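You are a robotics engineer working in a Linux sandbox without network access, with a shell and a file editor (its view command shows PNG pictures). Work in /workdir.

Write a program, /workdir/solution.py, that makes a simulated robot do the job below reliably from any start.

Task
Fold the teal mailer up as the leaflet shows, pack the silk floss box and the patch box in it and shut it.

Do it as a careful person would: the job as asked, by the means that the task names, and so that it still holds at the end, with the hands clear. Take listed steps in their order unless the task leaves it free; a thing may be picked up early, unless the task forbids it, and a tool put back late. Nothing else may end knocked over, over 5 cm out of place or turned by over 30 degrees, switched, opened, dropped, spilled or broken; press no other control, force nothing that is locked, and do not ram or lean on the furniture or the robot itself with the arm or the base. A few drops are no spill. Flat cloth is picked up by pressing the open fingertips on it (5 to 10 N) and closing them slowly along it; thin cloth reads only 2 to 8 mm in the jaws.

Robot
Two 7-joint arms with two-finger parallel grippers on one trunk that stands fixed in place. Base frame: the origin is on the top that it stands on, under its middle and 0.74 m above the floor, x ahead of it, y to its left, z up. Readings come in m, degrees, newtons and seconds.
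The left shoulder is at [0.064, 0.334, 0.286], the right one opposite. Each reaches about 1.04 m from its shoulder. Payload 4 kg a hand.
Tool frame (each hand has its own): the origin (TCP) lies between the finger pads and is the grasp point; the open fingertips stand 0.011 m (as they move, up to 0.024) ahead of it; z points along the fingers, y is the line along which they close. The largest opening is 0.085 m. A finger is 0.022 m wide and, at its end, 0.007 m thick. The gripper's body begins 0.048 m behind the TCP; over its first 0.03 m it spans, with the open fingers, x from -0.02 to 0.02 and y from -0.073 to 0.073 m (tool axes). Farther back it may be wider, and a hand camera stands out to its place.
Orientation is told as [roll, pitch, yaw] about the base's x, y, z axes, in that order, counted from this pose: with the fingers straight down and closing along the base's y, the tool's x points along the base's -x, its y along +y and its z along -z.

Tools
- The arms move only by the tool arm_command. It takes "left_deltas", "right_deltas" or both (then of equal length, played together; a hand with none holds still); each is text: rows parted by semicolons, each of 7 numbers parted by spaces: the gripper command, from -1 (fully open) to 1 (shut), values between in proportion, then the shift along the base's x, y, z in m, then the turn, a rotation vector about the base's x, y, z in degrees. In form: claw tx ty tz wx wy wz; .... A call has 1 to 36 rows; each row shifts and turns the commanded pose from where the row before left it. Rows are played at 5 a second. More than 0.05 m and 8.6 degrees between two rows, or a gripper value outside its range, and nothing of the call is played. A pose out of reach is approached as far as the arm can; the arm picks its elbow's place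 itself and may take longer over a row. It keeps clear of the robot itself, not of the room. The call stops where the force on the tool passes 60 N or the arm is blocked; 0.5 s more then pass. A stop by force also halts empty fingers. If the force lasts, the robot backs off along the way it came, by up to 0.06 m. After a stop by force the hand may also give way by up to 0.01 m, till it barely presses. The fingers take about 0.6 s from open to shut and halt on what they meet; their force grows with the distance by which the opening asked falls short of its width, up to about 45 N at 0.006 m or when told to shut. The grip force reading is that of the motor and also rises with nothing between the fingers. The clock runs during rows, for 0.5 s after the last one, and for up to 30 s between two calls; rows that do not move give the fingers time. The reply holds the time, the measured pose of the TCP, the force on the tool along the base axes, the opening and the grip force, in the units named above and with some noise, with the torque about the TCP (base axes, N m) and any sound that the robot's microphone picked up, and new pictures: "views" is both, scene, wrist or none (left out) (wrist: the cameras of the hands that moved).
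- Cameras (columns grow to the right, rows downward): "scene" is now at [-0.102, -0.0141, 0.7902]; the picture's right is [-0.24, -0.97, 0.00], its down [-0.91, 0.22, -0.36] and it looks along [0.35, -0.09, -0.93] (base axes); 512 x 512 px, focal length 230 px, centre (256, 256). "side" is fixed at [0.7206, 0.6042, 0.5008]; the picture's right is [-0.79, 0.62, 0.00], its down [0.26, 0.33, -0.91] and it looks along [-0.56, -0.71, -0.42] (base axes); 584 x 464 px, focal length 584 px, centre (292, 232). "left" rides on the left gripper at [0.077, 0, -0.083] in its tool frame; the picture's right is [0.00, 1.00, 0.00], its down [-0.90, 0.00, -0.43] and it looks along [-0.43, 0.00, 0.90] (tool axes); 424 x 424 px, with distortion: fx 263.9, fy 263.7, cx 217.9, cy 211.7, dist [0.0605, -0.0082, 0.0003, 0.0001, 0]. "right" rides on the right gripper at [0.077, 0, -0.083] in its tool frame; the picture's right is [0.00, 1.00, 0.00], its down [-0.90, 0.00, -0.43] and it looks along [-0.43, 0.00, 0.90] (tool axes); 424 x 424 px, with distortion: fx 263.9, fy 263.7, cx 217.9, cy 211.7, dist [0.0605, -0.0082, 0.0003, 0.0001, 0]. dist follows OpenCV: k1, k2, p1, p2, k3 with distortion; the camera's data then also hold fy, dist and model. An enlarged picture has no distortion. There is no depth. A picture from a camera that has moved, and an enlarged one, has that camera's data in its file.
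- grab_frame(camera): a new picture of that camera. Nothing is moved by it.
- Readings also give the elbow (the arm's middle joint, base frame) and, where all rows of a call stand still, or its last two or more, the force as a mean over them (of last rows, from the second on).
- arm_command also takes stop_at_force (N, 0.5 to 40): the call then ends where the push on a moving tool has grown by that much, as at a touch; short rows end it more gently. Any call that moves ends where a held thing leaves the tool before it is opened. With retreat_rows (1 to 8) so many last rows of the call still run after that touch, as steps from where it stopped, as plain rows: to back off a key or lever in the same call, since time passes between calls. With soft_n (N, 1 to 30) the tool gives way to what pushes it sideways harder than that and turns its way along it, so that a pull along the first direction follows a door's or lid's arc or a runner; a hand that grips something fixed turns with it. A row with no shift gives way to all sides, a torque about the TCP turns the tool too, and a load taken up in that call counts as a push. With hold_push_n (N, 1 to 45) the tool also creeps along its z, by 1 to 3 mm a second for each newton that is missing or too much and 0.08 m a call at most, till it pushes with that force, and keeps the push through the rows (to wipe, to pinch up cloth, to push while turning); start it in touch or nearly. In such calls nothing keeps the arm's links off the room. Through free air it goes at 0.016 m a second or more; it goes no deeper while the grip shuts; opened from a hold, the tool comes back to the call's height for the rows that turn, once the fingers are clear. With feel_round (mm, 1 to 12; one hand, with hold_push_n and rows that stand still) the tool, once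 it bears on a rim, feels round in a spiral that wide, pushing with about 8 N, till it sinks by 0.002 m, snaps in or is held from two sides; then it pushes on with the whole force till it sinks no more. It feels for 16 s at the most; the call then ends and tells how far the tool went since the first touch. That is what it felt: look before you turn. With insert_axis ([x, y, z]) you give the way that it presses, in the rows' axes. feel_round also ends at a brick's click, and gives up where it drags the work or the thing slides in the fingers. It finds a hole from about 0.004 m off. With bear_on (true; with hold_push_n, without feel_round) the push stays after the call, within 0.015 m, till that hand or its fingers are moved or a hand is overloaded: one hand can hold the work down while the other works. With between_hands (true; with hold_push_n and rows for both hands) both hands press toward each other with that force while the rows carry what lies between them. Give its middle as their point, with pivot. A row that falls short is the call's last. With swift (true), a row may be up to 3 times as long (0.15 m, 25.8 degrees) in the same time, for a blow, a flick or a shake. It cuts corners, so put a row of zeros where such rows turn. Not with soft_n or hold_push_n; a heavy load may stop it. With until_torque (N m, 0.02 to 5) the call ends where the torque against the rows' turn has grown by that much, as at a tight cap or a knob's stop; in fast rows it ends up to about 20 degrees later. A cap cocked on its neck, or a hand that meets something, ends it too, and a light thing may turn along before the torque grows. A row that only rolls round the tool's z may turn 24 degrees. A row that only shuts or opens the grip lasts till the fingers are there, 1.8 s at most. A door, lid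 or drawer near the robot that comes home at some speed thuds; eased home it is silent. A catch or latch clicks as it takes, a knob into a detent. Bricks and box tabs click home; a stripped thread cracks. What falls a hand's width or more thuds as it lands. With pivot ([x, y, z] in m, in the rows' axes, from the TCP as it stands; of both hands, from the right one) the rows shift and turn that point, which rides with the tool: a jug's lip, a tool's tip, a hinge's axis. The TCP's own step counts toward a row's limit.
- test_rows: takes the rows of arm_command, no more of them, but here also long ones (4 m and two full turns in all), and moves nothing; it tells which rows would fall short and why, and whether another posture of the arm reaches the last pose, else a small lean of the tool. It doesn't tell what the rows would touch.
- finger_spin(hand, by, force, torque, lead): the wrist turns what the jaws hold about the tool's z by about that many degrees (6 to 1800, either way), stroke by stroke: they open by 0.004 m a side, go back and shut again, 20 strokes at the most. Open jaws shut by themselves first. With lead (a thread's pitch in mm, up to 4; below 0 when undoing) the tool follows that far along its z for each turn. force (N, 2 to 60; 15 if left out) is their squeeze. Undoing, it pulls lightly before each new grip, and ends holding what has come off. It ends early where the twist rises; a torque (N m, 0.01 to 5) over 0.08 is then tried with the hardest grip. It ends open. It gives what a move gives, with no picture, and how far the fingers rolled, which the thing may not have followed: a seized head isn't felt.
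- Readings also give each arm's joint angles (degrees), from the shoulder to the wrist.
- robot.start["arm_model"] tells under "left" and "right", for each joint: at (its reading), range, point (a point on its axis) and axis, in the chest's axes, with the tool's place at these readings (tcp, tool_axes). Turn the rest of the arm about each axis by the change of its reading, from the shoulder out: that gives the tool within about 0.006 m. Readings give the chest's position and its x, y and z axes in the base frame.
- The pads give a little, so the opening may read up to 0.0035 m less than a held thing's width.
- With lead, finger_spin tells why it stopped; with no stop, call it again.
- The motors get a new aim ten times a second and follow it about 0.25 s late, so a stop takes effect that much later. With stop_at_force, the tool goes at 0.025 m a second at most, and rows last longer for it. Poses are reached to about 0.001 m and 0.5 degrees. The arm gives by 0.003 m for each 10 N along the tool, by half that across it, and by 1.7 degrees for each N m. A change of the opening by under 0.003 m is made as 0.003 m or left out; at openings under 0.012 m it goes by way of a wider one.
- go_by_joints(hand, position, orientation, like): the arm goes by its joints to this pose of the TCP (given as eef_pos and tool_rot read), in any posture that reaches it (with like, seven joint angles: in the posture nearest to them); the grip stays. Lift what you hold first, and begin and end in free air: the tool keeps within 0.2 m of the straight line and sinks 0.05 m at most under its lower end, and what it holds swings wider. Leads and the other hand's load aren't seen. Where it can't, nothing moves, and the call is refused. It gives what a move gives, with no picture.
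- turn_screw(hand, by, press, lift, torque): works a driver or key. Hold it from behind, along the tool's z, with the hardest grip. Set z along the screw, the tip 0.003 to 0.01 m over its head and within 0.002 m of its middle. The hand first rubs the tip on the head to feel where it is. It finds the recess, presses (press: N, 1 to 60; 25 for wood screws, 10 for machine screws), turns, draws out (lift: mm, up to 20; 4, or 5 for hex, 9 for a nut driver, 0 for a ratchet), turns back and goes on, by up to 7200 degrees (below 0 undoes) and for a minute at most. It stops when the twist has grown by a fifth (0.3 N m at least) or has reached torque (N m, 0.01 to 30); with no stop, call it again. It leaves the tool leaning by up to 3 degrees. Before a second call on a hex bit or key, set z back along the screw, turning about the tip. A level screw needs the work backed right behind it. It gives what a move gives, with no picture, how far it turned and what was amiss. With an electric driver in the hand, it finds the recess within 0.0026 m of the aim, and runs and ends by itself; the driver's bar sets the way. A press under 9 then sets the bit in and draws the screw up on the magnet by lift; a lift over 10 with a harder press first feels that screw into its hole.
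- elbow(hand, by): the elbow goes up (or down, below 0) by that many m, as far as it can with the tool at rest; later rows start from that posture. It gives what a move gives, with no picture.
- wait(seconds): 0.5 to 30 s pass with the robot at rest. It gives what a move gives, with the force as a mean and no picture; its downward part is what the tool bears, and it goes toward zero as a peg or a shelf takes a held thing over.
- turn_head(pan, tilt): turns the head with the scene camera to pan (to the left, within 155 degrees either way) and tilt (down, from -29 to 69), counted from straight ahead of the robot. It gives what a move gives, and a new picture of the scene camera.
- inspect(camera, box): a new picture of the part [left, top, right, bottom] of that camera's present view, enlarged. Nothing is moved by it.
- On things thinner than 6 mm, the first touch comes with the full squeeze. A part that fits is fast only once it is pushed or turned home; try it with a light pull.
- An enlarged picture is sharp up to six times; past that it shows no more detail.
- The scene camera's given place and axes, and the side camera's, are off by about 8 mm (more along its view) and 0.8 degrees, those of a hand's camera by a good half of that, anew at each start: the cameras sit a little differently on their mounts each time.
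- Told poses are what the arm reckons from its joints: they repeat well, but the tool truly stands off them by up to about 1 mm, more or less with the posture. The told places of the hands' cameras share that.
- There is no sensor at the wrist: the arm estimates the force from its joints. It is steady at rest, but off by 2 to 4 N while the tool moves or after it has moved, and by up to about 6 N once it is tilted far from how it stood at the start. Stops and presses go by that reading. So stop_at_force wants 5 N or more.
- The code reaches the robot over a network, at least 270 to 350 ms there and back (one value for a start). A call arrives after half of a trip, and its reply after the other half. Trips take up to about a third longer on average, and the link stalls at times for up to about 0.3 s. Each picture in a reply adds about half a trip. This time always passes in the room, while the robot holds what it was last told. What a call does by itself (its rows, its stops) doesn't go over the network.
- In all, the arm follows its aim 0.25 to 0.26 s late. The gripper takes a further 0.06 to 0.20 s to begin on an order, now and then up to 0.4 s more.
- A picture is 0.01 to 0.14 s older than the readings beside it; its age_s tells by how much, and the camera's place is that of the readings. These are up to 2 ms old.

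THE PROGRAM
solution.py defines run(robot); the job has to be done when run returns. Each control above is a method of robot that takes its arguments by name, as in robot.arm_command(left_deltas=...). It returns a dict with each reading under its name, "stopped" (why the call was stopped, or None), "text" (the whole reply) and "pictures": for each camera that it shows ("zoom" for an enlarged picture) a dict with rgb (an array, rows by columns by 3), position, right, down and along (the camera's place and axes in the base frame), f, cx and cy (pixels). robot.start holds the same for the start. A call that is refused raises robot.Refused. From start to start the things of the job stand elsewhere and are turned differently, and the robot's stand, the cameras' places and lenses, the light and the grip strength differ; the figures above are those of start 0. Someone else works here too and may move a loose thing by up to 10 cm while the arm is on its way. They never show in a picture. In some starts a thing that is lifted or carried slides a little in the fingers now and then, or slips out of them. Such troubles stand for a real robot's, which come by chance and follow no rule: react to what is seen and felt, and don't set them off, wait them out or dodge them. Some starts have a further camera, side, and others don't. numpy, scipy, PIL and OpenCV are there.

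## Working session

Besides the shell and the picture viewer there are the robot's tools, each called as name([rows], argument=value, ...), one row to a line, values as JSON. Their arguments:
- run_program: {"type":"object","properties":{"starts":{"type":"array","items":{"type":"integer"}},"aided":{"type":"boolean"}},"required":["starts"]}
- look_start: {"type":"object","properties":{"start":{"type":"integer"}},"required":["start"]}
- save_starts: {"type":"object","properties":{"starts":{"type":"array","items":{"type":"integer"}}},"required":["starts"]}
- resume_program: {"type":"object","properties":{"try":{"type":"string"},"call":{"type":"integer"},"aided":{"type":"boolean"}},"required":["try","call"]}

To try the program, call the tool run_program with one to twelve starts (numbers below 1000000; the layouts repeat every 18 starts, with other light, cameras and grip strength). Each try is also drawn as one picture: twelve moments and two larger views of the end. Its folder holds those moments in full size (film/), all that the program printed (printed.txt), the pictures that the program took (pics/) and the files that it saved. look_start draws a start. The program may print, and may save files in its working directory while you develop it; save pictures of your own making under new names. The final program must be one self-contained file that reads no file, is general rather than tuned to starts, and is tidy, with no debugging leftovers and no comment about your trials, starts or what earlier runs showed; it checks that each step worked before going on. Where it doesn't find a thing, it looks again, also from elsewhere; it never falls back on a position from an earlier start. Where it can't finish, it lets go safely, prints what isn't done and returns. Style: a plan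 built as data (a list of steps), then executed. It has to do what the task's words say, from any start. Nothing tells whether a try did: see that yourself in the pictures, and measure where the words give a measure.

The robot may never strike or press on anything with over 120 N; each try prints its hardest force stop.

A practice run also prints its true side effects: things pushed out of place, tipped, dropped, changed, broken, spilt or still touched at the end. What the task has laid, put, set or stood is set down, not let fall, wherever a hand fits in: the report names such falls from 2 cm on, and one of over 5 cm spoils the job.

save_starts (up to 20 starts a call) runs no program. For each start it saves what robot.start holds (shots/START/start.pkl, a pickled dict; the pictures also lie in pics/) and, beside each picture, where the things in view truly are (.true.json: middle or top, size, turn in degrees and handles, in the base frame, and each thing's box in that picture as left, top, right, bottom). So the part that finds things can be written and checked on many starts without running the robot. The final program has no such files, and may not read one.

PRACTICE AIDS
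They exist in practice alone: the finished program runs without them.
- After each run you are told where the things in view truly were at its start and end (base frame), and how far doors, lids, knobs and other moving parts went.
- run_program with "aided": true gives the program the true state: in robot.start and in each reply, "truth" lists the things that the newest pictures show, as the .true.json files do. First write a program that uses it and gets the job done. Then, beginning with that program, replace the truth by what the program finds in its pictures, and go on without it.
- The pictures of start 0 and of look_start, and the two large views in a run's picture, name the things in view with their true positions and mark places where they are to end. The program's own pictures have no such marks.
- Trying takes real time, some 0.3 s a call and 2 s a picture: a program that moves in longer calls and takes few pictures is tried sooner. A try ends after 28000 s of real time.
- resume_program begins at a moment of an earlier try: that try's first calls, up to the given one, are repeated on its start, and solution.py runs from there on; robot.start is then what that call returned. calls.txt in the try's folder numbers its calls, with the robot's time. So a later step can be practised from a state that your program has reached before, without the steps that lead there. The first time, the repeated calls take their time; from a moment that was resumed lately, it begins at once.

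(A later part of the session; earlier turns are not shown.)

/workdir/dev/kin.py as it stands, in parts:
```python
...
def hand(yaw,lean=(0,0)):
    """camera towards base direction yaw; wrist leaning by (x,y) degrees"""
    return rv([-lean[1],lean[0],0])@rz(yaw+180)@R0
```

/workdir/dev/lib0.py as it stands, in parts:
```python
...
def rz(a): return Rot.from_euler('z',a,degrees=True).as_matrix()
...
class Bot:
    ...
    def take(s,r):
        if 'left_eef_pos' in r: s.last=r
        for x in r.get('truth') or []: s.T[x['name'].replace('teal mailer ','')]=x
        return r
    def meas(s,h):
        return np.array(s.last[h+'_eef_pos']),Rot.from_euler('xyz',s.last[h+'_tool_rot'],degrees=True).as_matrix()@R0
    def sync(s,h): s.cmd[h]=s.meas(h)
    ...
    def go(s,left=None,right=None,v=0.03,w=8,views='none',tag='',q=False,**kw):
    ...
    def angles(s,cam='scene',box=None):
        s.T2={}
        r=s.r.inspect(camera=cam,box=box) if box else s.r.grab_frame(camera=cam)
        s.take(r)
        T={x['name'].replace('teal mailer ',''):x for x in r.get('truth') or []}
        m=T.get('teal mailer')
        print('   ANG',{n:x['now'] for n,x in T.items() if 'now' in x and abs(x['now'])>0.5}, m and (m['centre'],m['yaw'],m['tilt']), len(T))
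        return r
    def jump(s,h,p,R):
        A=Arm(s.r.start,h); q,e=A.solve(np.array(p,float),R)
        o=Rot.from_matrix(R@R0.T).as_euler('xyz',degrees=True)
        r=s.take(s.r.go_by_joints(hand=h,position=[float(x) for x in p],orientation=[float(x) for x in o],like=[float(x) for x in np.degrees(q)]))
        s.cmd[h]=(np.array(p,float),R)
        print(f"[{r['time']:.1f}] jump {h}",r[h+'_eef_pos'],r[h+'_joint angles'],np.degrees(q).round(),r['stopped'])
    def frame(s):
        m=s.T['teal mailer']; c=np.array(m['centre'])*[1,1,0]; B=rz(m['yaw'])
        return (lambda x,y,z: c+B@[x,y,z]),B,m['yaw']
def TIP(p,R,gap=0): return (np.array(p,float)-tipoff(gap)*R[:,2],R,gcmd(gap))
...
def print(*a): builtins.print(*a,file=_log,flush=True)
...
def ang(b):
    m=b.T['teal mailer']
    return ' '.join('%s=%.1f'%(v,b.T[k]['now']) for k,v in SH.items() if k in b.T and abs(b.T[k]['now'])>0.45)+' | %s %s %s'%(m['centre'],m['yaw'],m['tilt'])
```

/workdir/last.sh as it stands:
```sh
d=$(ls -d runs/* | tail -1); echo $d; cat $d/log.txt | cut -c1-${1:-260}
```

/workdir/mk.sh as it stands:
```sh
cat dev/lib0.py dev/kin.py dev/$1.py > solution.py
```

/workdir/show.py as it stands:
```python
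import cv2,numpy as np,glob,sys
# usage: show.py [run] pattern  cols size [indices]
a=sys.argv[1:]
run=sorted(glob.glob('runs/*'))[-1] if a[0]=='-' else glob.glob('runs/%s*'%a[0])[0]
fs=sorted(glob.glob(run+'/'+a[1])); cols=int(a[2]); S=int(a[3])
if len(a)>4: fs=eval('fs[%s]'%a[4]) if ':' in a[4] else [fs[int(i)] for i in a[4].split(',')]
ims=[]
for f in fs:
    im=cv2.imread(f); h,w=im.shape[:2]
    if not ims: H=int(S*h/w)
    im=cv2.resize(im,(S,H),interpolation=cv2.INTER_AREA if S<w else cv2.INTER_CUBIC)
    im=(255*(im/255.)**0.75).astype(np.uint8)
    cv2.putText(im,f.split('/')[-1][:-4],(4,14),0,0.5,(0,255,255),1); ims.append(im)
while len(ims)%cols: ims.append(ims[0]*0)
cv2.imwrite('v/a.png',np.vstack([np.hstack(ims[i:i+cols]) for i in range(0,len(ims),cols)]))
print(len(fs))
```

```bash
cd /workdir; cat > dev/e3.py <<'E'
def run(robot):
    b=Bot(robot); W,B,yaw=b.frame()
    b.go(left=[(None,None,1)]*3,right=[(None,None,1)]*3,q=1)
    b.jump('left',[0.25,0.0,0.2],hand(0))
    b.angles('side',[150,150,450,350])
    for i,(dz,gap,v) in enumerate(((0.001,0.07,0.005),(-0.003,0.07,0.005),(-0.003,0,0.005),(0.001,0,0.005),(0.001,0.07,0.02),(0.001,0.07,0.002),(0.001,0.07,0.005),(0.001,0.07,0.005),(0.001,0.07,0.005))):
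        W,B,yaw=b.frame(); c=W(0,0,0); d=np.array([0.26,-0.02,0])-c; n=np.linalg.norm(d)
        if n<0.008: break
        d*=min(1.5,0.035/n); R=hand(yaw-90)
        b.go(left=[TIP(c-d/2+[0,0,0.012],R,gap)]*3,q=1)
        b.go(left=[TIP(c-d/2+[0,0,dz],R,gap)]*2,v=0.003,q=1); F=b.last['left_contact_force']
        b.go(left=[TIP(c+d/2+[0,0,dz],R,gap)]*2,v=v,q=1)
        print(dz,gap,v,d.round(3),(b.frame()[0](0,0,0)-c).round(3),b.frame()[2],F,b.last['left_contact_force'])
        r=b.go(left=[TIP(c+d/2+[0,0,0.012],R,gap)],q=1)
        if r['stopped']: b.go(left=[TIP(c+d/2+[0,0,0.012],R,gap)],q=1)
    W,B,yaw=b.frame()
    R=hand(90,(-8,8))
    b.go(left=[TIP(W(0.05,0.03,0.05),R),TIP(W(0.05,0.03,0.012),R)],q=1)
    b.go(left=[TIP(W(0.05,0.03,-0.004),R)]*3,v=0.002)
    R=rz(yaw-90)@hand(0,(45,0)); x=-0.04
    b.jump('right',[0.45,-0.2,0.2],hand(0,(20,0)))
    b.go(right=[TIP(W(x,-0.13,0.1),R),TIP(W(x,-0.13,-0.03),R)])
    b.go(right=[TIP(W(x,-0.098,-0.03),R)],v=0.01)
    b.angles('side',[100,150,400,400])
    def P(a): return TIP(W(x,-0.0475-0.045*np.cos(a)-0.008*np.sin(a),0.045*np.sin(a)-0.008*np.cos(a)),R)
    for top in (15,30,45,60,90,120,140):
        for a in np.radians(np.arange(-15,top+1,15)):
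            b.go(right=[P(a)],v=0.008,q=1)
        print(top,ang(b),b.last['right_contact_force'],b.last['right_ft_torque'])
        if top>=90: b.angles('side',[100,150,400,400])
        b.go(right=[P(a) for a in np.radians(np.arange(top,-16,-15))],v=0.02,q=1)
        print('   back',ang(b),b.last['right_contact_force'])
    b.take(robot.wait(seconds=20)); print(ang(b)); b.angles('side',[100,150,400,400])
E
sh mk.sh e3
```

```text
(no output)
```

run_program(starts=[4], aided=true)

```text
start 4: the program ran to its end; ended at 170 s after 93 calls; force stops 0; side effects: gift mailer is still touched; picture: runs/015_start4/film.png
truly, at the start (base frame, m): teal mailer middle [0.166, -0.089, 0.002], turned 97.0 degrees; silk floss box middle [0.177, -0.412, 0.008], turned -105.0 degrees; teal mailer inside top [0.162, -0.09, 0.003], turned 97.0 degrees; patch box middle [0.168, 0.343, 0.008], turned -126.0 degrees; teal mailer right front ear middle [0.227, 0.02, 0.002], turned to -0.0 degrees (shut 90.0, open 0.0); teal mailer front wall middle [0.241, -0.08, 0.002], turned to 0.0 degrees (shut 90.0, open 0.0)
truly, at the end (base frame, m): teal mailer middle [0.255, -0.031, 0.002], turned 95.0 degrees; silk floss box middle [0.177, -0.412, 0.008], turned -105.0 degrees; teal mailer inside top [0.251, -0.031, 0.003], turned 95.0 degrees; patch box middle [0.168, 0.343, 0.008], turned -126.0 degrees; teal mailer front wall middle [0.315, -0.026, 0.026], turned to 61.1 degrees (shut 90.0, open 0.0); teal mailer right back ear middle [0.172, 0.063, 0.002], turned to 0.2 degrees (shut 90.0, open 0.0); teal mailer right outer wall middle [0.245, 0.081, 0.002], turned to 0.8 degrees (shut 90.0, open 0.0); teal mailer back wall middle [0.179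, -0.037, 0.002], turned to 0.1 degrees (shut 90.0, open 0.0); teal mailer right wall top middle [0.242, 0.112, 0.002], turned to -0.0 degrees (shut 90.0, open 0.0); teal mailer left front ear middle [0.324, -0.126, 0.025], turned to 0.0 degrees (shut 90.0, open 0.0); teal mailer right front ear middle [0.306, 0.074, 0.025], turned to 0.0 degrees (shut 90.0, open 0.0); teal mailer right inner wall middle [0.239, 0.143, 0.003], turned to -0.0 degrees (shut 90.0, open 0.0); teal mailer right lid wing middle [0.097, 0.048, 0.002], turned to 0.2 degrees (shut 90.0, open 0.0); teal mailer lid middle [0.105, -0.044, 0.002], turned to -0.1 degrees (shut 90.0, open 0.0); teal mailer left outer wall middle [0.264, -0.142, 0.002], turned to 0.0 degrees (shut 90.0, open 0.0); teal mailer left back ear middle [0.189, -0.137, 0.002], turned to 0.2 degrees (shut 90.0, open 0.0)
truly, parts that move: teal mailer right front ear turns from 90 (shut) to 0 (open) degrees: -0 at the start, -0 to 0.1 on the way, 0 at the end; teal mailer front wall turns from 90 (shut) to 0 (open) degrees: 0 at the start, 0 to 115.6 on the way, 61.1 at the end; teal mailer right outer wall turns from 90 (shut) to 0 (open) degrees: -0 at the start, -0 to 1.3 on the way, 0.8 at the end; teal mailer right wall top turns from 90 (shut) to 0 (open) degrees: -0 at the start, -0 to -0 on the way, -0 at the end; teal mailer right inner wall turns from 90 (shut) to 0 (open) degrees: -0 at the start, -0 to -0 on the way, -0 at the end; teal mailer right back ear turns from 90 (shut) to 0 (open) degrees: 0 at the start, 0 to 0.2 on the way, 0.2 at the end; teal mailer left front ear turns from 90 (shut) to 0 (open) degrees: -0 at the start, -0 to -0 on the way, 0 at the end; teal mailer back wall turns from 90 (shut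) to 0 (open) degrees: -0 at the start, -0 to 5 on the way, 0.1 at the end
```

```bash
cd /workdir; sh last.sh 200 | grep -v ANG; python3 show.py - 'pics/*zoom.png' 3 400
```

```text
runs/015_start4
[13.2] jump left [0.2503, -0.0, 0.2001] [60.4, 16.8, 0.6, 107.9, -0.1, 55.2, -59.5] [ 60.  17.   1. 108.  -0.  55. -60.] None
0.001 0.07 0.005 [0.028 0.021 0.   ] [0.02  0.009 0.   ] 98.0 [-0.2, -0.1, 2.4] [-0.7, -2.1, 4.7]
-0.003 0.07 0.005 [0.027 0.022 0.   ] [0.022 0.011 0.   ] 99.0 [0.9, 2.5, 11.6] [-5.0, -3.0, 9.8]
    ['stopped in row 1 (left hand): the held thing left the tool; the commanded pose is now the measured one']
-0.003 0 0.005 [0.025 0.024 0.   ] [0.015 0.012 0.   ] 100.0 [-1.5, 2.0, 11.9] [-1.8, -1.8, 10.3]
0.001 0 0.005 [0.025 0.025 0.   ] [0.012 0.011 0.   ] 100.0 [-0.5, 0.4, 4.2] [-0.7, -3.2, 6.2]
0.001 0.07 0.02 [0.024 0.025 0.   ] [0.011 0.009 0.   ] 101.0 [0.4, -0.6, 3.3] [-2.1, -1.5, 4.9]
0.001 0.07 0.002 [0.02  0.024 0.   ] [0.015 0.012 0.   ] 102.0 [-1.4, 0.5, 3.9] [-2.2, -3.2, 6.1]
[64]  l [0.2226 0.0184 0.0035] e [ 0.3 -0.3  7.5] 0.1 F [-1.4, 2.8, 22.7] 0.0 
[71.5] jump right [0.4499, -0.2, 0.1997] [14.1, 33.7, -0.6, 83.9, -4.8, 81.8, -13.4] [ 14.  34.  -1.  84.  -4.  82. -14.] None
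[75]  r [ 0.3977 -0.0359 -0.0298] e [0.3 0.2 0.2] 0.1 F [-0.2, 0.4, -2.4] 0.0 
[76]  r [ 0.3661 -0.0429 -0.0296] e [ 0.  -0.1  0.4] 0.0 F [-1.4, -1.1, -3.4] 0.0 
15 F=15.4 B=3.8 rO=1.1 | [0.261, -0.025, 0.005] 101.0 4 [1.2, 1.1, -5.1] [-0.38, 0.09, 0.03]
   back F=6.9 rO=0.9 | [0.259, -0.027, 0.002] 100.0 0 [1.1, 1.4, -3.8]
30 F=21.5 B=5.0 rO=1.3 | [0.259, -0.027, 0.006] 100.0 5 [0.5, -0.8, -5.5] [-0.15, -0.04, -0.09]
   back F=7.4 rO=1.0 | [0.259, -0.027, 0.002] 99.0 0 [-0.3, -0.5, -0.2]
45 F=32.7 B=4.8 rO=1.2 | [0.258, -0.028, 0.005] 99.0 5 [2.3, -1.1, -6.0] [-0.12, 0.25, 0.0]
   back F=13.3 B=0.5 rO=1.1 | [0.258, -0.027, 0.002] 99.0 0 [0.4, 1.1, -1.1]
60 F=46.3 B=3.7 rO=1.1 | [0.258, -0.028, 0.005] 98.0 4 [2.1, -0.2, -0.1] [-0.07, -0.21, -0.01]
   back F=20.6 B=0.5 rO=1.1 | [0.258, -0.028, 0.002] 99.0 0 [-1.2, 2.0, -1.5]
90 F=77.0 B=1.5 rO=1.0 | [0.256, -0.03, 0.003] 97.0 1 [3.0, -1.7, -3.0] [0.05, -0.04, -0.06]
   back F=38.2 B=0.5 rO=1.0 | [0.255, -0.03, 0.002] 96.0 0 [-0.6, 0.5, -3.0]
120 F=102.7 rO=0.8 | [0.254, -0.031, 0.002] 95.0 0 [2.0, 2.9, -1.0] [-0.2, 0.12, 0.18]
   back F=52.4 rO=0.8 | [0.254, -0.031, 0.002] 95.0 0 [-0.5, 1.0, -1.3]
140 F=115.6 rO=0.8 | [0.254, -0.031, 0.002] 95.0 0 [1.2, 2.7, 0.4] [-0.17, 0.09, 0.14]
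   back F=61.2 rO=0.8 | [0.254, -0.031, 0.002] 95.0 0 [-1.0, 1.5, -2.4]
F=61.1 rO=0.8 | [0.254, -0.031, 0.002] 95.0 0
6
```

```bash
cd /workdir; cat > dev/e1.py <<'E'
def run(robot):
    b=Bot(robot); W,B,yaw=b.frame(); box=[180,200,340,330]
    b.go(left=[(None,None,1)]*3,right=[(None,None,1)]*3,q=1)
    R=hand(90,(-8,10))
    b.jump('left',[0.2,0.0,0.2],R)
    b.go(left=[TIP(W(0.05,0.015,0.05),R),TIP(W(0.05,0.015,0.012),R)],q=1)
    b.go(left=[TIP(W(0.05,0.015,-0.009),R)]*3,v=0.002)
    x=0.025
    b.jump('right',W(x,-0.15,0.15),hand(yaw-90,(10,0)))
    b.angles('side',[150,150,450,350])
    for name,lean,push,follow in (('inner',6,0.003,1),('inner',6,0.006,1.5),('side',2,0.008,1),('side',0,0.008,2)):
        gap=0.025
        def T(y,z,l):
            s,c=np.sin(np.radians(l)),np.cos(np.radians(l))
            if name=='side': return TIP(W(x,y,z)+B@np.array([0,-0.011*c,-0.011*s]),rz(yaw-90)@hand(0,(l,0)),0)
            return TIP(W(x,y,z)+B@np.array([0,gap/2*c,gap/2*s]),rz(yaw-90)@hand(-90,(l,0)),gap)
        z0=(0.022 if name=='side' else 0.005)*np.sin(np.radians(lean))-0.0006
        if name=='inner': z0+=0.0005
        b.go(right=[T(-0.115,0.02,lean)]*4,q=1); b.sync('right')
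        b.go(right=[T(-0.115,z0,lean)]*3,v=0.004)
        y=-0.1045+0.002
        b.go(right=[T(y,z0,lean)]*4,v=0.002)
        e=B.T@(b.meas('right')[0]-b.cmd['right'][0]); y=y+e[1]+push
        print(name,'lean,push,follow',lean,push,follow)
        for a in np.radians(np.arange(0,25,3)):
            r=b.go(right=[T(y+0.057*(1-np.cos(a)),z0+0.057*np.sin(a),lean+follow*np.degrees(a))],v=0.02,q=1)
            th=b.T['front wall']['now']
            print('  %.0f'%np.degrees(a),th,r['right_contact_force'],(B.T@(b.meas('right')[0]-b.cmd['right'][0])*1e3).round(1))
            if a>0.1 and th<3: break
        b.go(right=[T(-0.125,0.025,lean)],q=1)
        print(ang(b));W,B,yaw=b.frame()
        if b.T['front wall']['now']>3: break
E
sh mk.sh e1
```

```text
(no output)
```

run_program(starts=[4], aided=true)

```text
start 4: the program ran to its end; ended at 62 s after 26 calls; force stops 0; side effects: gift mailer is still touched; picture: runs/016_start4/film.png
truly, at the start (base frame, m): teal mailer middle [0.166, -0.089, 0.002], turned 97.0 degrees; silk floss box middle [0.177, -0.412, 0.008], turned -105.0 degrees; teal mailer inside top [0.162, -0.09, 0.003], turned 97.0 degrees; patch box middle [0.168, 0.343, 0.008], turned -126.0 degrees; teal mailer right front ear middle [0.227, 0.02, 0.002], turned to -0.0 degrees (shut 90.0, open 0.0); teal mailer front wall middle [0.241, -0.08, 0.002], turned to 0.0 degrees (shut 90.0, open 0.0)
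truly, at the end (base frame, m): teal mailer middle [0.165, -0.09, 0.002], turned 97.0 degrees; silk floss box middle [0.177, -0.412, 0.008], turned -105.0 degrees; teal mailer inside top [0.161, -0.091, 0.003], turned 97.0 degrees; patch box middle [0.168, 0.343, 0.008], turned -126.0 degrees; teal mailer right outer wall middle [0.152, 0.021, 0.002], turned to 0.1 degrees (shut 90.0, open 0.0); teal mailer front wall middle [0.24, -0.082, 0.004], turned to 4.3 degrees (shut 90.0, open 0.0); teal mailer right back ear middle [0.079, 0.0, 0.002], turned to 0.1 degrees (shut 90.0, open 0.0); teal mailer back wall middle [0.09, -0.099, 0.002], turned to 0.1 degrees (shut 90.0, open 0.0); teal mailer right wall top middle [0.148, 0.052, 0.002], turned to -0.0 degrees (shut 90.0, open 0.0); teal mailer right front ear middle [0.227, 0.018, 0.004], turned to 0.0 degrees (shut 90.0, open 0.0); teal mailer right inner wall middle [0.145, 0.083, 0.002], turned to -0.0 degrees (shut 90.0, open 0.0); teal mailer right lid wing middle [0.005, -0.016, 0.002], turned to 0.0 degrees (shut 90.0, open 0.0); teal mailer left front ear middle [0.251, -0.181, 0.004], turned to -0.0 degrees (shut 90.0, open 0.0); teal mailer lid middle [0.016, -0.108, 0.002], turned to -0.0 degrees (shut 90.0, open 0.0); teal mailer left back ear middle [0.103, -0.199, 0.002], turned to 0.0 degrees (shut 90.0, open 0.0); teal mailer left outer wall middle [0.179, -0.202, 0.002], turned to -0.0 degrees (shut 90.0, open 0.0)
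truly, parts that move: teal mailer right front ear turns from 90 (shut) to 0 (open) degrees: -0 at the start, -0 to -0 on the way, 0 at the end; teal mailer front wall turns from 90 (shut) to 0 (open) degrees: 0 at the start, 0 to 20.5 on the way, 4.3 at the end; teal mailer right outer wall turns from 90 (shut) to 0 (open) degrees: -0 at the start, -0 to 0.1 on the way, 0.1 at the end; teal mailer right wall top turns from 90 (shut) to 0 (open) degrees: -0 at the start, -0 to -0 on the way, -0 at the end; teal mailer right inner wall turns from 90 (shut) to 0 (open) degrees: -0 at the start, -0 to -0 on the way, -0 at the end; teal mailer right back ear turns from 90 (shut) to 0 (open) degrees: 0 at the start, 0 to 0.1 on the way, 0.1 at the end; teal mailer back wall turns from 90 (shut) to 0 (open) degrees: -0 at the start, -0 to 0.1 on the way, 0.1 at the end; teal mailer left front ear turns from 90 (shut) to 0 (open) degrees: -0 at the start, -0 to -0 on the way, -0 at the end
```

```bash
cd /workdir; sh last.sh 200
```

```text
runs/016_start4
[18.5] jump left [0.1996, -0.0003, 0.1994] [74.2, 7.0, 4.0, 123.0, 6.0, 38.0, -164.7] [  72.    7.    2.  123.    6.   38. -165.] None
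[24]  l [ 0.1448 -0.0414  0.004 ] e [-0.3 -0.2 13. ] 0.3 F [-0.6, 6.8, 33.5] 0.0 
[30.5] jump right [0.312, -0.0453, 0.1506] [41.1, 25.9, -2.3, 105.9, -6.9, 55.7, -31.9] [ 41.  26.  -3. 106.  -7.  56. -32.] None
   ANG {} ([0.166, -0.089, 0.002], 97.0, 0) 16
[37]  r [ 0.2639 -0.0523  0.0025] e [-0.9 -0.6  0.8] 0.1 F [-0.3, -0.1, 1.8] 0.0248 
[40]  r [ 0.2527 -0.053   0.0035] e [0.3 0.2 1.7] 0.2 F [1.6, -0.6, 2.0] 0.0253 
inner lean,push,follow 6 0.003 1
  0 -0.0 [1.9, 0.1, 3.9] [-0.1 -1.3  2.3]
  3 0.0 [-0.3, 1.4, -0.6] [-0.3  0.2  0.6]
  6 0.0 [-0.3, 1.0, -0.3] [-0.4 -0.1  0.2]
 | [0.166, -0.09, 0.002] 97.0 0
[48]  r [ 0.2648 -0.0527  0.0018] e [ 0.  -0.   0.1] 0.1 F [-2.2, -1.5, -0.4] 0.0248 
[51]  r [ 0.2537 -0.0539  0.0016] e [ 1.3  0.3 -0.2] 0.2 F [2.1, 0.2, -0.2] 0.0253 
inner lean,push,follow 6 0.006 1.5
  0 0.5 [7.5, -0.1, 0.1] [ 0.1 -5.1  0.2]
  3 3.4 [7.2, 1.6, -1.6] [ 0.  -4.7  0.4]
  6 7.0 [3.9, 2.6, -3.4] [ 0.1 -4.6  1. ]
  9 9.2 [6.3, 0.5, -2.0] [-0.4 -4.2  0.4]
  12 11.5 [6.3, 1.3, -3.1] [-0.3 -4.   0.1]
  15 13.8 [4.7, 3.3, -3.8] [-0.7 -4.  -0.5]
  18 16.1 [5.4, -0.3, -3.2] [-0.5 -3.8 -0. ]
  21 18.5 [5.4, 2.7, -3.4] [-0.4 -4.1 -0.1]
  24 20.5 [6.8, -0.9, -4.5] [-0.6 -4.4 -0.5]
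F=4.3 | [0.165, -0.09, 0.002] 97.0 0
```

```bash
cd /workdir; ls; ls dev runs; cat dev/lib0.py; cat dev/kin.py
```

```text
dev
last.sh
mk.sh
pics
runs
shots
show.py
solution.py
start0
v
dev:
e1.py
e2.py
e3.py
kin.py
lib0.py
t.py

runs:
002_start12
003_start4
004_start4
005_start4
006_start4
007_start4
008_start4
009_start4
010_start4
011_start4
012_start1
013_start1
014_start1
015_start4
016_start4
import numpy as np, cv2, time
from scipy.spatial.transform import Rotation as Rot
np.set_printoptions(precision=4, suppress=True, linewidth=200)
R0=np.diag([-1.,1,-1])
def rz(a): return Rot.from_euler('z',a,degrees=True).as_matrix()
def rv(v): return Rot.from_rotvec(np.asarray(v,float),degrees=True).as_matrix()
def tipoff(gap): return 0.011+np.sqrt(0.0575**2-(gap/2-0.0055)**2)-0.044
def gcmd(gap): return float(np.clip(1-2*gap/0.085,-1,1))
class Bot:
    def __init__(s,robot):
        s.r=robot; s.last=robot.start; s.cmd={}; s.g={}; s.T={}
        for h in('left','right'):
            s.sync(h); s.g[h]=gcmd(s.last[h+'_finger_gap']) if s.last[h+'_finger_gap']>0.004 else 1
        s.take(robot.start)
    def take(s,r):
        if 'left_eef_pos' in r: s.last=r
        for x in r.get('truth') or []: s.T[x['name'].replace('teal mailer ','')]=x
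        return r
    def meas(s,h):
        return np.array(s.last[h+'_eef_pos']),Rot.from_euler('xyz',s.last[h+'_tool_rot'],degrees=True).as_matrix()@R0
    def sync(s,h): s.cmd[h]=s.meas(h)
    def rows(s,h,wps,v,w):
        p,R=s.cmd[h]; out=[]; g=s.g[h]
        for q,Q,g2 in wps:
            q=p if q is None else np.array(q,float); Q=R if Q is None else Q; g=g if g2 is None else g2
            d=q-p; a=Rot.from_matrix(Q@R.T).as_rotvec(degrees=True)
            n=max(1,int(np.ceil(max(np.linalg.norm(d)/v,np.linalg.norm(a)/w)-1e-6)))
            out+=[np.r_[g,d/n,a/n]]*n; p,R=q,Q
        return out,(p,R),g
    def go(s,left=None,right=None,v=0.03,w=8,views='none',tag='',q=False,**kw):
        rows={};end={}
        for h,wps in(('left',left),('right',right)):
            if wps: rows[h],end[h],s.g[h]=s.rows(h,wps,v,w)
        n=max(map(len,rows.values()))
        for h in rows: rows[h]+=[np.r_[rows[h][-1][0],np.zeros(6)]]*(n-len(rows[h]))
        for h in rows:
            a=np.array(rows[h]); c=np.round(np.cumsum(a[:,1:4],0),4); a[:,1:4]=np.diff(np.vstack([np.zeros(3),c]),axis=0); rows[h]=list(a)
            end[h]=(s.cmd[h][0]+c[-1],end[h][1])
        for i in range(0,n,36):
            a={h+'_deltas':'; '.join(' '.join('%.6f'%x for x in r) for r in rr[i:i+36]) for h,rr in rows.items()}
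            r=s.take(s.r.arm_command(**a,views=views if i+36>=n else 'none',**kw))
            if r['stopped']: break
        for h in rows:
            s.cmd[h]=end[h]
            p,R=s.meas(h); e=p-end[h][0]; ea=Rot.from_matrix(R@end[h][1].T).magnitude()*57.3
            if not q: print(f"[{r['time']:.0f}] {tag} {h[0]}",(p+tipoff(r[h+'_finger_gap'])*R[:,2]).round(4),'e',np.round(e*1e3,1),'%.1f'%ea,'F',r[h+'_contact_force'],r[h+'_finger_gap'],'STOP' if r['stopped'] else '')
            if r['stopped'] or kw.get('hold_push_n'): s.sync(h)
        ex=[l for l in r['text'].split('\n') if not l.startswith(('left_','right_','time','chest','head')) and 'joints allow' not in l and 'as was asked' not in l]
        if ex: print('   ',ex)
        return r
    def angles(s,cam='scene',box=None):
        s.T2={}
        r=s.r.inspect(camera=cam,box=box) if box else s.r.grab_frame(camera=cam)
        s.take(r)
        T={x['name'].replace('teal mailer ',''):x for x in r.get('truth') or []}
        m=T.get('teal mailer')
        print('   ANG',{n:x['now'] for n,x in T.items() if 'now' in x and abs(x['now'])>0.5}, m and (m['centre'],m['yaw'],m['tilt']), len(T))
        return r
    def jump(s,h,p,R):
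        A=Arm(s.r.start,h); q,e=A.solve(np.array(p,float),R)
        o=Rot.from_matrix(R@R0.T).as_euler('xyz',degrees=True)
        r=s.take(s.r.go_by_joints(hand=h,position=[float(x) for x in p],orientation=[float(x) for x in o],like=[float(x) for x in np.degrees(q)]))
        s.cmd[h]=(np.array(p,float),R)
        print(f"[{r['time']:.1f}] jump {h}",r[h+'_eef_pos'],r[h+'_joint angles'],np.degrees(q).round(),r['stopped'])
    def frame(s):
        m=s.T['teal mailer']; c=np.array(m['centre'])*[1,1,0]; B=rz(m['yaw'])
        return (lambda x,y,z: c+B@[x,y,z]),B,m['yaw']
def TIP(p,R,gap=0): return (np.array(p,float)-tipoff(gap)*R[:,2],R,gcmd(gap))
_log=open('log.txt','w')
import builtins
def print(*a): builtins.print(*a,file=_log,flush=True)
SH={'front wall':'F','back wall':'B','lid':'L','tuck flap':'T','left front ear':'lfe','right front ear':'rfe','left back ear':'lbe','right back ear':'rbe','left outer wall':'lO','right outer wall':'rO','left wall top':'lT','right wall top':'rT','left inner wall':'lI','right inner wall':'rI','left lid wing':'lW','right lid wing':'rW'}
def ang(b):
    m=b.T['teal mailer']
    return ' '.join('%s=%.1f'%(v,b.T[k]['now']) for k,v in SH.items() if k in b.T and abs(b.T[k]['now'])>0.45)+' | %s %s %s'%(m['centre'],m['yaw'],m['tilt'])
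class Arm:
    def __init__(s,start,h):
        m=start['arm_model'][h]; s.h=h
        c=np.array(start['chest position']); A=np.array(start['chest axes']).T
        s.at=np.radians(m['at']); s.lim=np.radians(m['range'])
        s.P=np.array(m['point'])@A.T+c; s.ax=np.array(m['axis'])@A.T
        s.ax/=np.linalg.norm(s.ax,axis=1)[:,None]
        s.tcp=A@m['tcp']+c; s.R=A@np.array(m['tool_axes']).T
        s.K=[np.array([[0,-a[2],a[1]],[a[2],0,-a[0]],[-a[1],a[0],0]]) for a in s.ax]
        s.K2=[k@k for k in s.K]
    def fk(s,q):
        R=np.eye(3);t=np.zeros(3);P=[];A=[]
        for i in range(7):
            P.append(R@s.P[i]+t);A.append(R@s.ax[i]); d=q[i]-s.at[i]
            Q=np.eye(3)+np.sin(d)*s.K[i]+(1-np.cos(d))*s.K2[i]
            t=t+R@(s.P[i]-Q@s.P[i]);R=R@Q
        return R@s.tcp+t,R@s.R,np.array(P),np.array(A)
    def ik(s,p,R,q,it=60,rest=None):
        q=np.array(q,float)
        for k in range(it):
            x,Q,P,A=s.fk(q); E=R@Q.T
            e=np.r_[p-x,0.3*cv2.Rodrigues(E)[0].ravel()]
            J=np.vstack([np.cross(A,x-P).T,0.3*A.T])
            Ji=J.T@np.linalg.inv(J@J.T+1e-5*np.eye(6))
            d=Ji@e
            n=np.zeros(7); n[2]=-0.3*q[2]; n[4]=-0.3*q[4]
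            n=n-Ji@(J@n)
            if np.abs(e).max()<2e-5 and np.abs(n).max()<2e-3: break
            d=d+n; q=q+d*min(1,0.4/np.abs(d).max())
        q=(q+np.pi)%(2*np.pi)-np.pi
        return q,np.abs(e).max()
    def margin(s,q): return np.degrees(np.minimum(q-s.lim[:,0],s.lim[:,1]-q))
    def solve(s,p,R):
        w=p-0.31*R[:,2]-s.P[0]; az=np.arctan2(w[1],w[0]); sg=1 if s.h=='left' else -1
        q,e=s.ik(p,R,[-sg*az,0.3,0,1.9,0,1.0,0])
        return q,e
def hand(yaw,lean=(0,0)):
    """camera towards base direction yaw; wrist leaning by (x,y) degrees"""
    return rv([-lean[1],lean[0],0])@rz(yaw+180)@R0
```

View /workdir/start0/pics/000_scene.png

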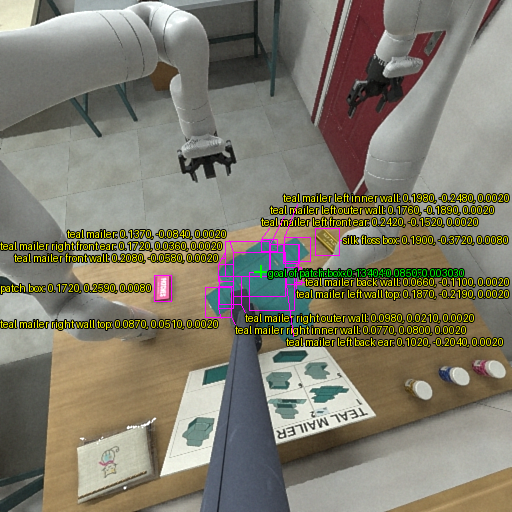

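View /workdir/start0/pics/000_side.png

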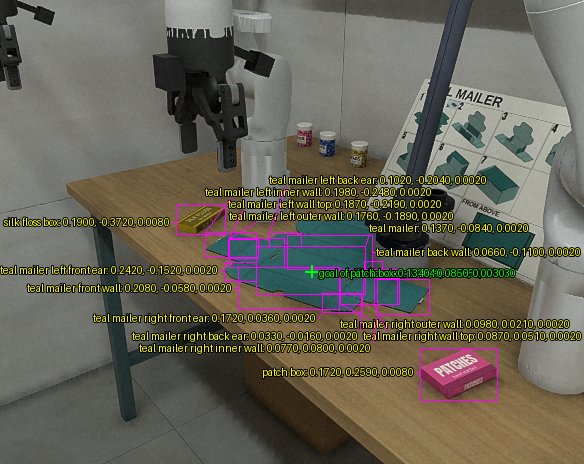

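```bash
cd /workdir; cat dev/e3.py; cat dev/t.py; cat last.sh mk.sh show.py; sh last.sh; cat shots/4/pics/*side*.true.json | head -c 7000
```

```text
def run(robot):
    b=Bot(robot); W,B,yaw=b.frame()
    b.go(left=[(None,None,1)]*3,right=[(None,None,1)]*3,q=1)
    b.jump('left',[0.25,0.0,0.2],hand(0))
    b.angles('side',[150,150,450,350])
    for i,(dz,gap,v) in enumerate(((0.001,0.07,0.005),(-0.003,0.07,0.005),(-0.003,0,0.005),(0.001,0,0.005),(0.001,0.07,0.02),(0.001,0.07,0.002),(0.001,0.07,0.005),(0.001,0.07,0.005),(0.001,0.07,0.005))):
        W,B,yaw=b.frame(); c=W(0,0,0); d=np.array([0.26,-0.02,0])-c; n=np.linalg.norm(d)
        if n<0.008: break
        d*=min(1.5,0.035/n); R=hand(yaw-90)
        b.go(left=[TIP(c-d/2+[0,0,0.012],R,gap)]*3,q=1)
        b.go(left=[TIP(c-d/2+[0,0,dz],R,gap)]*2,v=0.003,q=1); F=b.last['left_contact_force']
        b.go(left=[TIP(c+d/2+[0,0,dz],R,gap)]*2,v=v,q=1)
        print(dz,gap,v,d.round(3),(b.frame()[0](0,0,0)-c).round(3),b.frame()[2],F,b.last['left_contact_force'])
        r=b.go(left=[TIP(c+d/2+[0,0,0.012],R,gap)],q=1)
        if r['stopped']: b.go(left=[TIP(c+d/2+[0,0,0.012],R,gap)],q=1)
    W,B,yaw=b.frame()
    R=hand(90,(-8,8))
    b.go(left=[TIP(W(0.05,0.03,0.05),R),TIP(W(0.05,0.03,0.012),R)],q=1)
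    b.go(left=[TIP(W(0.05,0.03,-0.004),R)]*3,v=0.002)
    R=rz(yaw-90)@hand(0,(45,0)); x=-0.04
    b.jump('right',[0.45,-0.2,0.2],hand(0,(20,0)))
    b.go(right=[TIP(W(x,-0.13,0.1),R),TIP(W(x,-0.13,-0.03),R)])
    b.go(right=[TIP(W(x,-0.098,-0.03),R)],v=0.01)
    b.angles('side',[100,150,400,400])
    def P(a): return TIP(W(x,-0.0475-0.045*np.cos(a)-0.008*np.sin(a),0.045*np.sin(a)-0.008*np.cos(a)),R)
    for top in (15,30,45,60,90,120,140):
        for a in np.radians(np.arange(-15,top+1,15)):
            b.go(right=[P(a)],v=0.008,q=1)
        print(top,ang(b),b.last['right_contact_force'],b.last['right_ft_torque'])
        if top>=90: b.angles('side',[100,150,400,400])
        b.go(right=[P(a) for a in np.radians(np.arange(top,-16,-15))],v=0.02,q=1)
        print('   back',ang(b),b.last['right_contact_force'])
    b.take(robot.wait(seconds=20)); print(ang(b)); b.angles('side',[100,150,400,400])
exec(open('dev/lib0.py').read()); exec(open('dev/kin.py').read())
import pickle
st=pickle.load(open('shots/0/start.pkl','rb'))
L=Arm(st,'left');Rr=Arm(st,'right')
print(L.fk(np.radians([-17.0, 36.7, -87.2, 116.6, 40.3, 67.2, 175.3]))[0], Rr.fk(np.radians([69.5, 8.7, 9.6, 140.0, -2.6, 31.4, -67.8]))[0])
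for A,sg in((L,1),(Rr,-1)):
  for tip in([0.22,0,0],[0.22,0.08*sg,0],[0.22,-0.1*sg,0]):
    for lean in((0,0),(20,0),(20,15*sg),(45,0),(60,0),(80,0),(0,-20*sg),(-15,0)):
        R=hand(0,lean); p=np.array(tip)-0.024*R[:,2]
        q,e=A.solve(p,R); print(A.h,tip,lean,np.degrees(q).round(0),'%.4f'%e,A.margin(q).min().round(0),A.fk(q)[2][3].round(2))
d=$(ls -d runs/* | tail -1); echo $d; cat $d/log.txt | cut -c1-${1:-260}
cat dev/lib0.py dev/kin.py dev/$1.py > solution.py
import cv2,numpy as np,glob,sys
# usage: show.py [run] pattern  cols size [indices]
a=sys.argv[1:]
run=sorted(glob.glob('runs/*'))[-1] if a[0]=='-' else glob.glob('runs/%s*'%a[0])[0]
fs=sorted(glob.glob(run+'/'+a[1])); cols=int(a[2]); S=int(a[3])
if len(a)>4: fs=eval('fs[%s]'%a[4]) if ':' in a[4] else [fs[int(i)] for i in a[4].split(',')]
ims=[]
for f in fs:
    im=cv2.imread(f); h,w=im.shape[:2]
    if not ims: H=int(S*h/w)
    im=cv2.resize(im,(S,H),interpolation=cv2.INTER_AREA if S<w else cv2.INTER_CUBIC)
    im=(255*(im/255.)**0.75).astype(np.uint8)
    cv2.putText(im,f.split('/')[-1][:-4],(4,14),0,0.5,(0,255,255),1); ims.append(im)
while len(ims)%cols: ims.append(ims[0]*0)
cv2.imwrite('v/a.png',np.vstack([np.hstack(ims[i:i+cols]) for i in range(0,len(ims),cols)]))
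print(len(fs))
runs/016_start4
[18.5] jump left [0.1996, -0.0003, 0.1994] [74.2, 7.0, 4.0, 123.0, 6.0, 38.0, -164.7] [  72.    7.    2.  123.    6.   38. -165.] None
[24]  l [ 0.1448 -0.0414  0.004 ] e [-0.3 -0.2 13. ] 0.3 F [-0.6, 6.8, 33.5] 0.0 
[30.5] jump right [0.312, -0.0453, 0.1506] [41.1, 25.9, -2.3, 105.9, -6.9, 55.7, -31.9] [ 41.  26.  -3. 106.  -7.  56. -32.] None
   ANG {} ([0.166, -0.089, 0.002], 97.0, 0) 16
[37]  r [ 0.2639 -0.0523  0.0025] e [-0.9 -0.6  0.8] 0.1 F [-0.3, -0.1, 1.8] 0.0248 
[40]  r [ 0.2527 -0.053   0.0035] e [0.3 0.2 1.7] 0.2 F [1.6, -0.6, 2.0] 0.0253 
inner lean,push,follow 6 0.003 1
  0 -0.0 [1.9, 0.1, 3.9] [-0.1 -1.3  2.3]
  3 0.0 [-0.3, 1.4, -0.6] [-0.3  0.2  0.6]
  6 0.0 [-0.3, 1.0, -0.3] [-0.4 -0.1  0.2]
 | [0.166, -0.09, 0.002] 97.0 0
[48]  r [ 0.2648 -0.0527  0.0018] e [ 0.  -0.   0.1] 0.1 F [-2.2, -1.5, -0.4] 0.0248 
[51]  r [ 0.2537 -0.0539  0.0016] e [ 1.3  0.3 -0.2] 0.2 F [2.1, 0.2, -0.2] 0.0253 
inner lean,push,follow 6 0.006 1.5
  0 0.5 [7.5, -0.1, 0.1] [ 0.1 -5.1  0.2]
  3 3.4 [7.2, 1.6, -1.6] [ 0.  -4.7  0.4]
  6 7.0 [3.9, 2.6, -3.4] [ 0.1 -4.6  1. ]
  9 9.2 [6.3, 0.5, -2.0] [-0.4 -4.2  0.4]
  12 11.5 [6.3, 1.3, -3.1] [-0.3 -4.   0.1]
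  15 13.8 [4.7, 3.3, -3.8] [-0.7 -4.  -0.5]
  18 16.1 [5.4, -0.3, -3.2] [-0.5 -3.8 -0. ]
  21 18.5 [5.4, 2.7, -3.4] [-0.4 -4.1 -0.1]
  24 20.5 [6.8, -0.9, -4.5] [-0.6 -4.4 -0.5]
F=4.3 | [0.165, -0.09, 0.002] 97.0 0
{"time_s": 0.0, "things": [{"name": "teal mailer", "centre": [0.166, -0.089, 0.002], "size": [0.166, 0.095, 0.003], "yaw": 97.0, "tilt": 0, "foot_top_z": [0.0, 0.003], "box": [261, 241, 348, 283]}, {"name": "silk floss box", "centre": [0.177, -0.412, 0.008], "size": [0.105, 0.05, 0.016], "yaw": -105.0, "tilt": 0, "foot_top_z": [0.0, 0.016], "box": [204, 202, 235, 225]}, {"name": "teal mailer inside", "top": [0.162, -0.09, 0.003], "size": [0.122, 0.068], "yaw": 97.0}, {"name": "patch box", "centre": [0.168, 0.343, 0.008], "size": [0.085, 0.052, 0.016], "yaw": -126.0, "tilt": 0, "foot_top_z": [0.0, 0.016], "box": [457, 338, 512, 382]}, {"name": "teal mailer right front ear", "centre": [0.227, 0.02, 0.002], "handles": [[0.222, 0.034, 0.002]], "moves": "turns", "axis": [0.99, 0.12, 0.0], "pivot": [0.232, 0.0, 0.002], "now": -0.0, "shut_open": [90.0, 0.0], "box": [300, 282, 333, 298]}, {"name": "teal mailer front wall", "centre": [0.241, -0.08, 0.002], "moves": "turns", "axis": [0.12, -0.99, 0.0], "pivot": [0.213, -0.083, 0.002], "now": 0.0, "shut_open": [90.0, 0.0], "box": [243, 256, 318, 293]}]}
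```

```bash
cd /workdir; ls runs/016_start4 runs/016_start4/*/ runs/002_start12/pics v pics shots/4/pics; cat runs/016_start4/printed.txt | tail -50
```

```text
pics:

runs/002_start12/pics:
000_left.json
000_left.png
000_right.json
000_right.png
000_scene.json
000_scene.png
000_side.json
000_side.png
002_zoom.json
002_zoom.png
004_zoom.json
004_zoom.png
005_zoom.json
005_zoom.png
006_zoom.json
006_zoom.png

runs/016_start4:
calls.txt
film
film.png
log.txt
pics
printed.txt
solution.py

runs/016_start4/film/:
00_0s.png
01_18s.png
02_24s.png
03_24s.png
04_31s.png
05_37s.png
06_43s.png
07_48s.png
08_54s.png
09_54s.png
10_59s.png
11_62s.png

runs/016_start4/pics/:
000_left.json
000_left.png
000_right.json
000_right.png
000_scene.json
000_scene.png
000_side.json
000_side.png
009_zoom.json
009_zoom.png

shots/4/pics:
000_left.json
000_left.png
000_left.true.json
000_right.json
000_right.png
000_right.true.json
000_scene.json
000_scene.png
000_scene.true.json
000_side.json
000_side.png
000_side.true.json

v:
a.png
m0.png
m1.png
m2.png
s0.png
s1.png
s2.png
```

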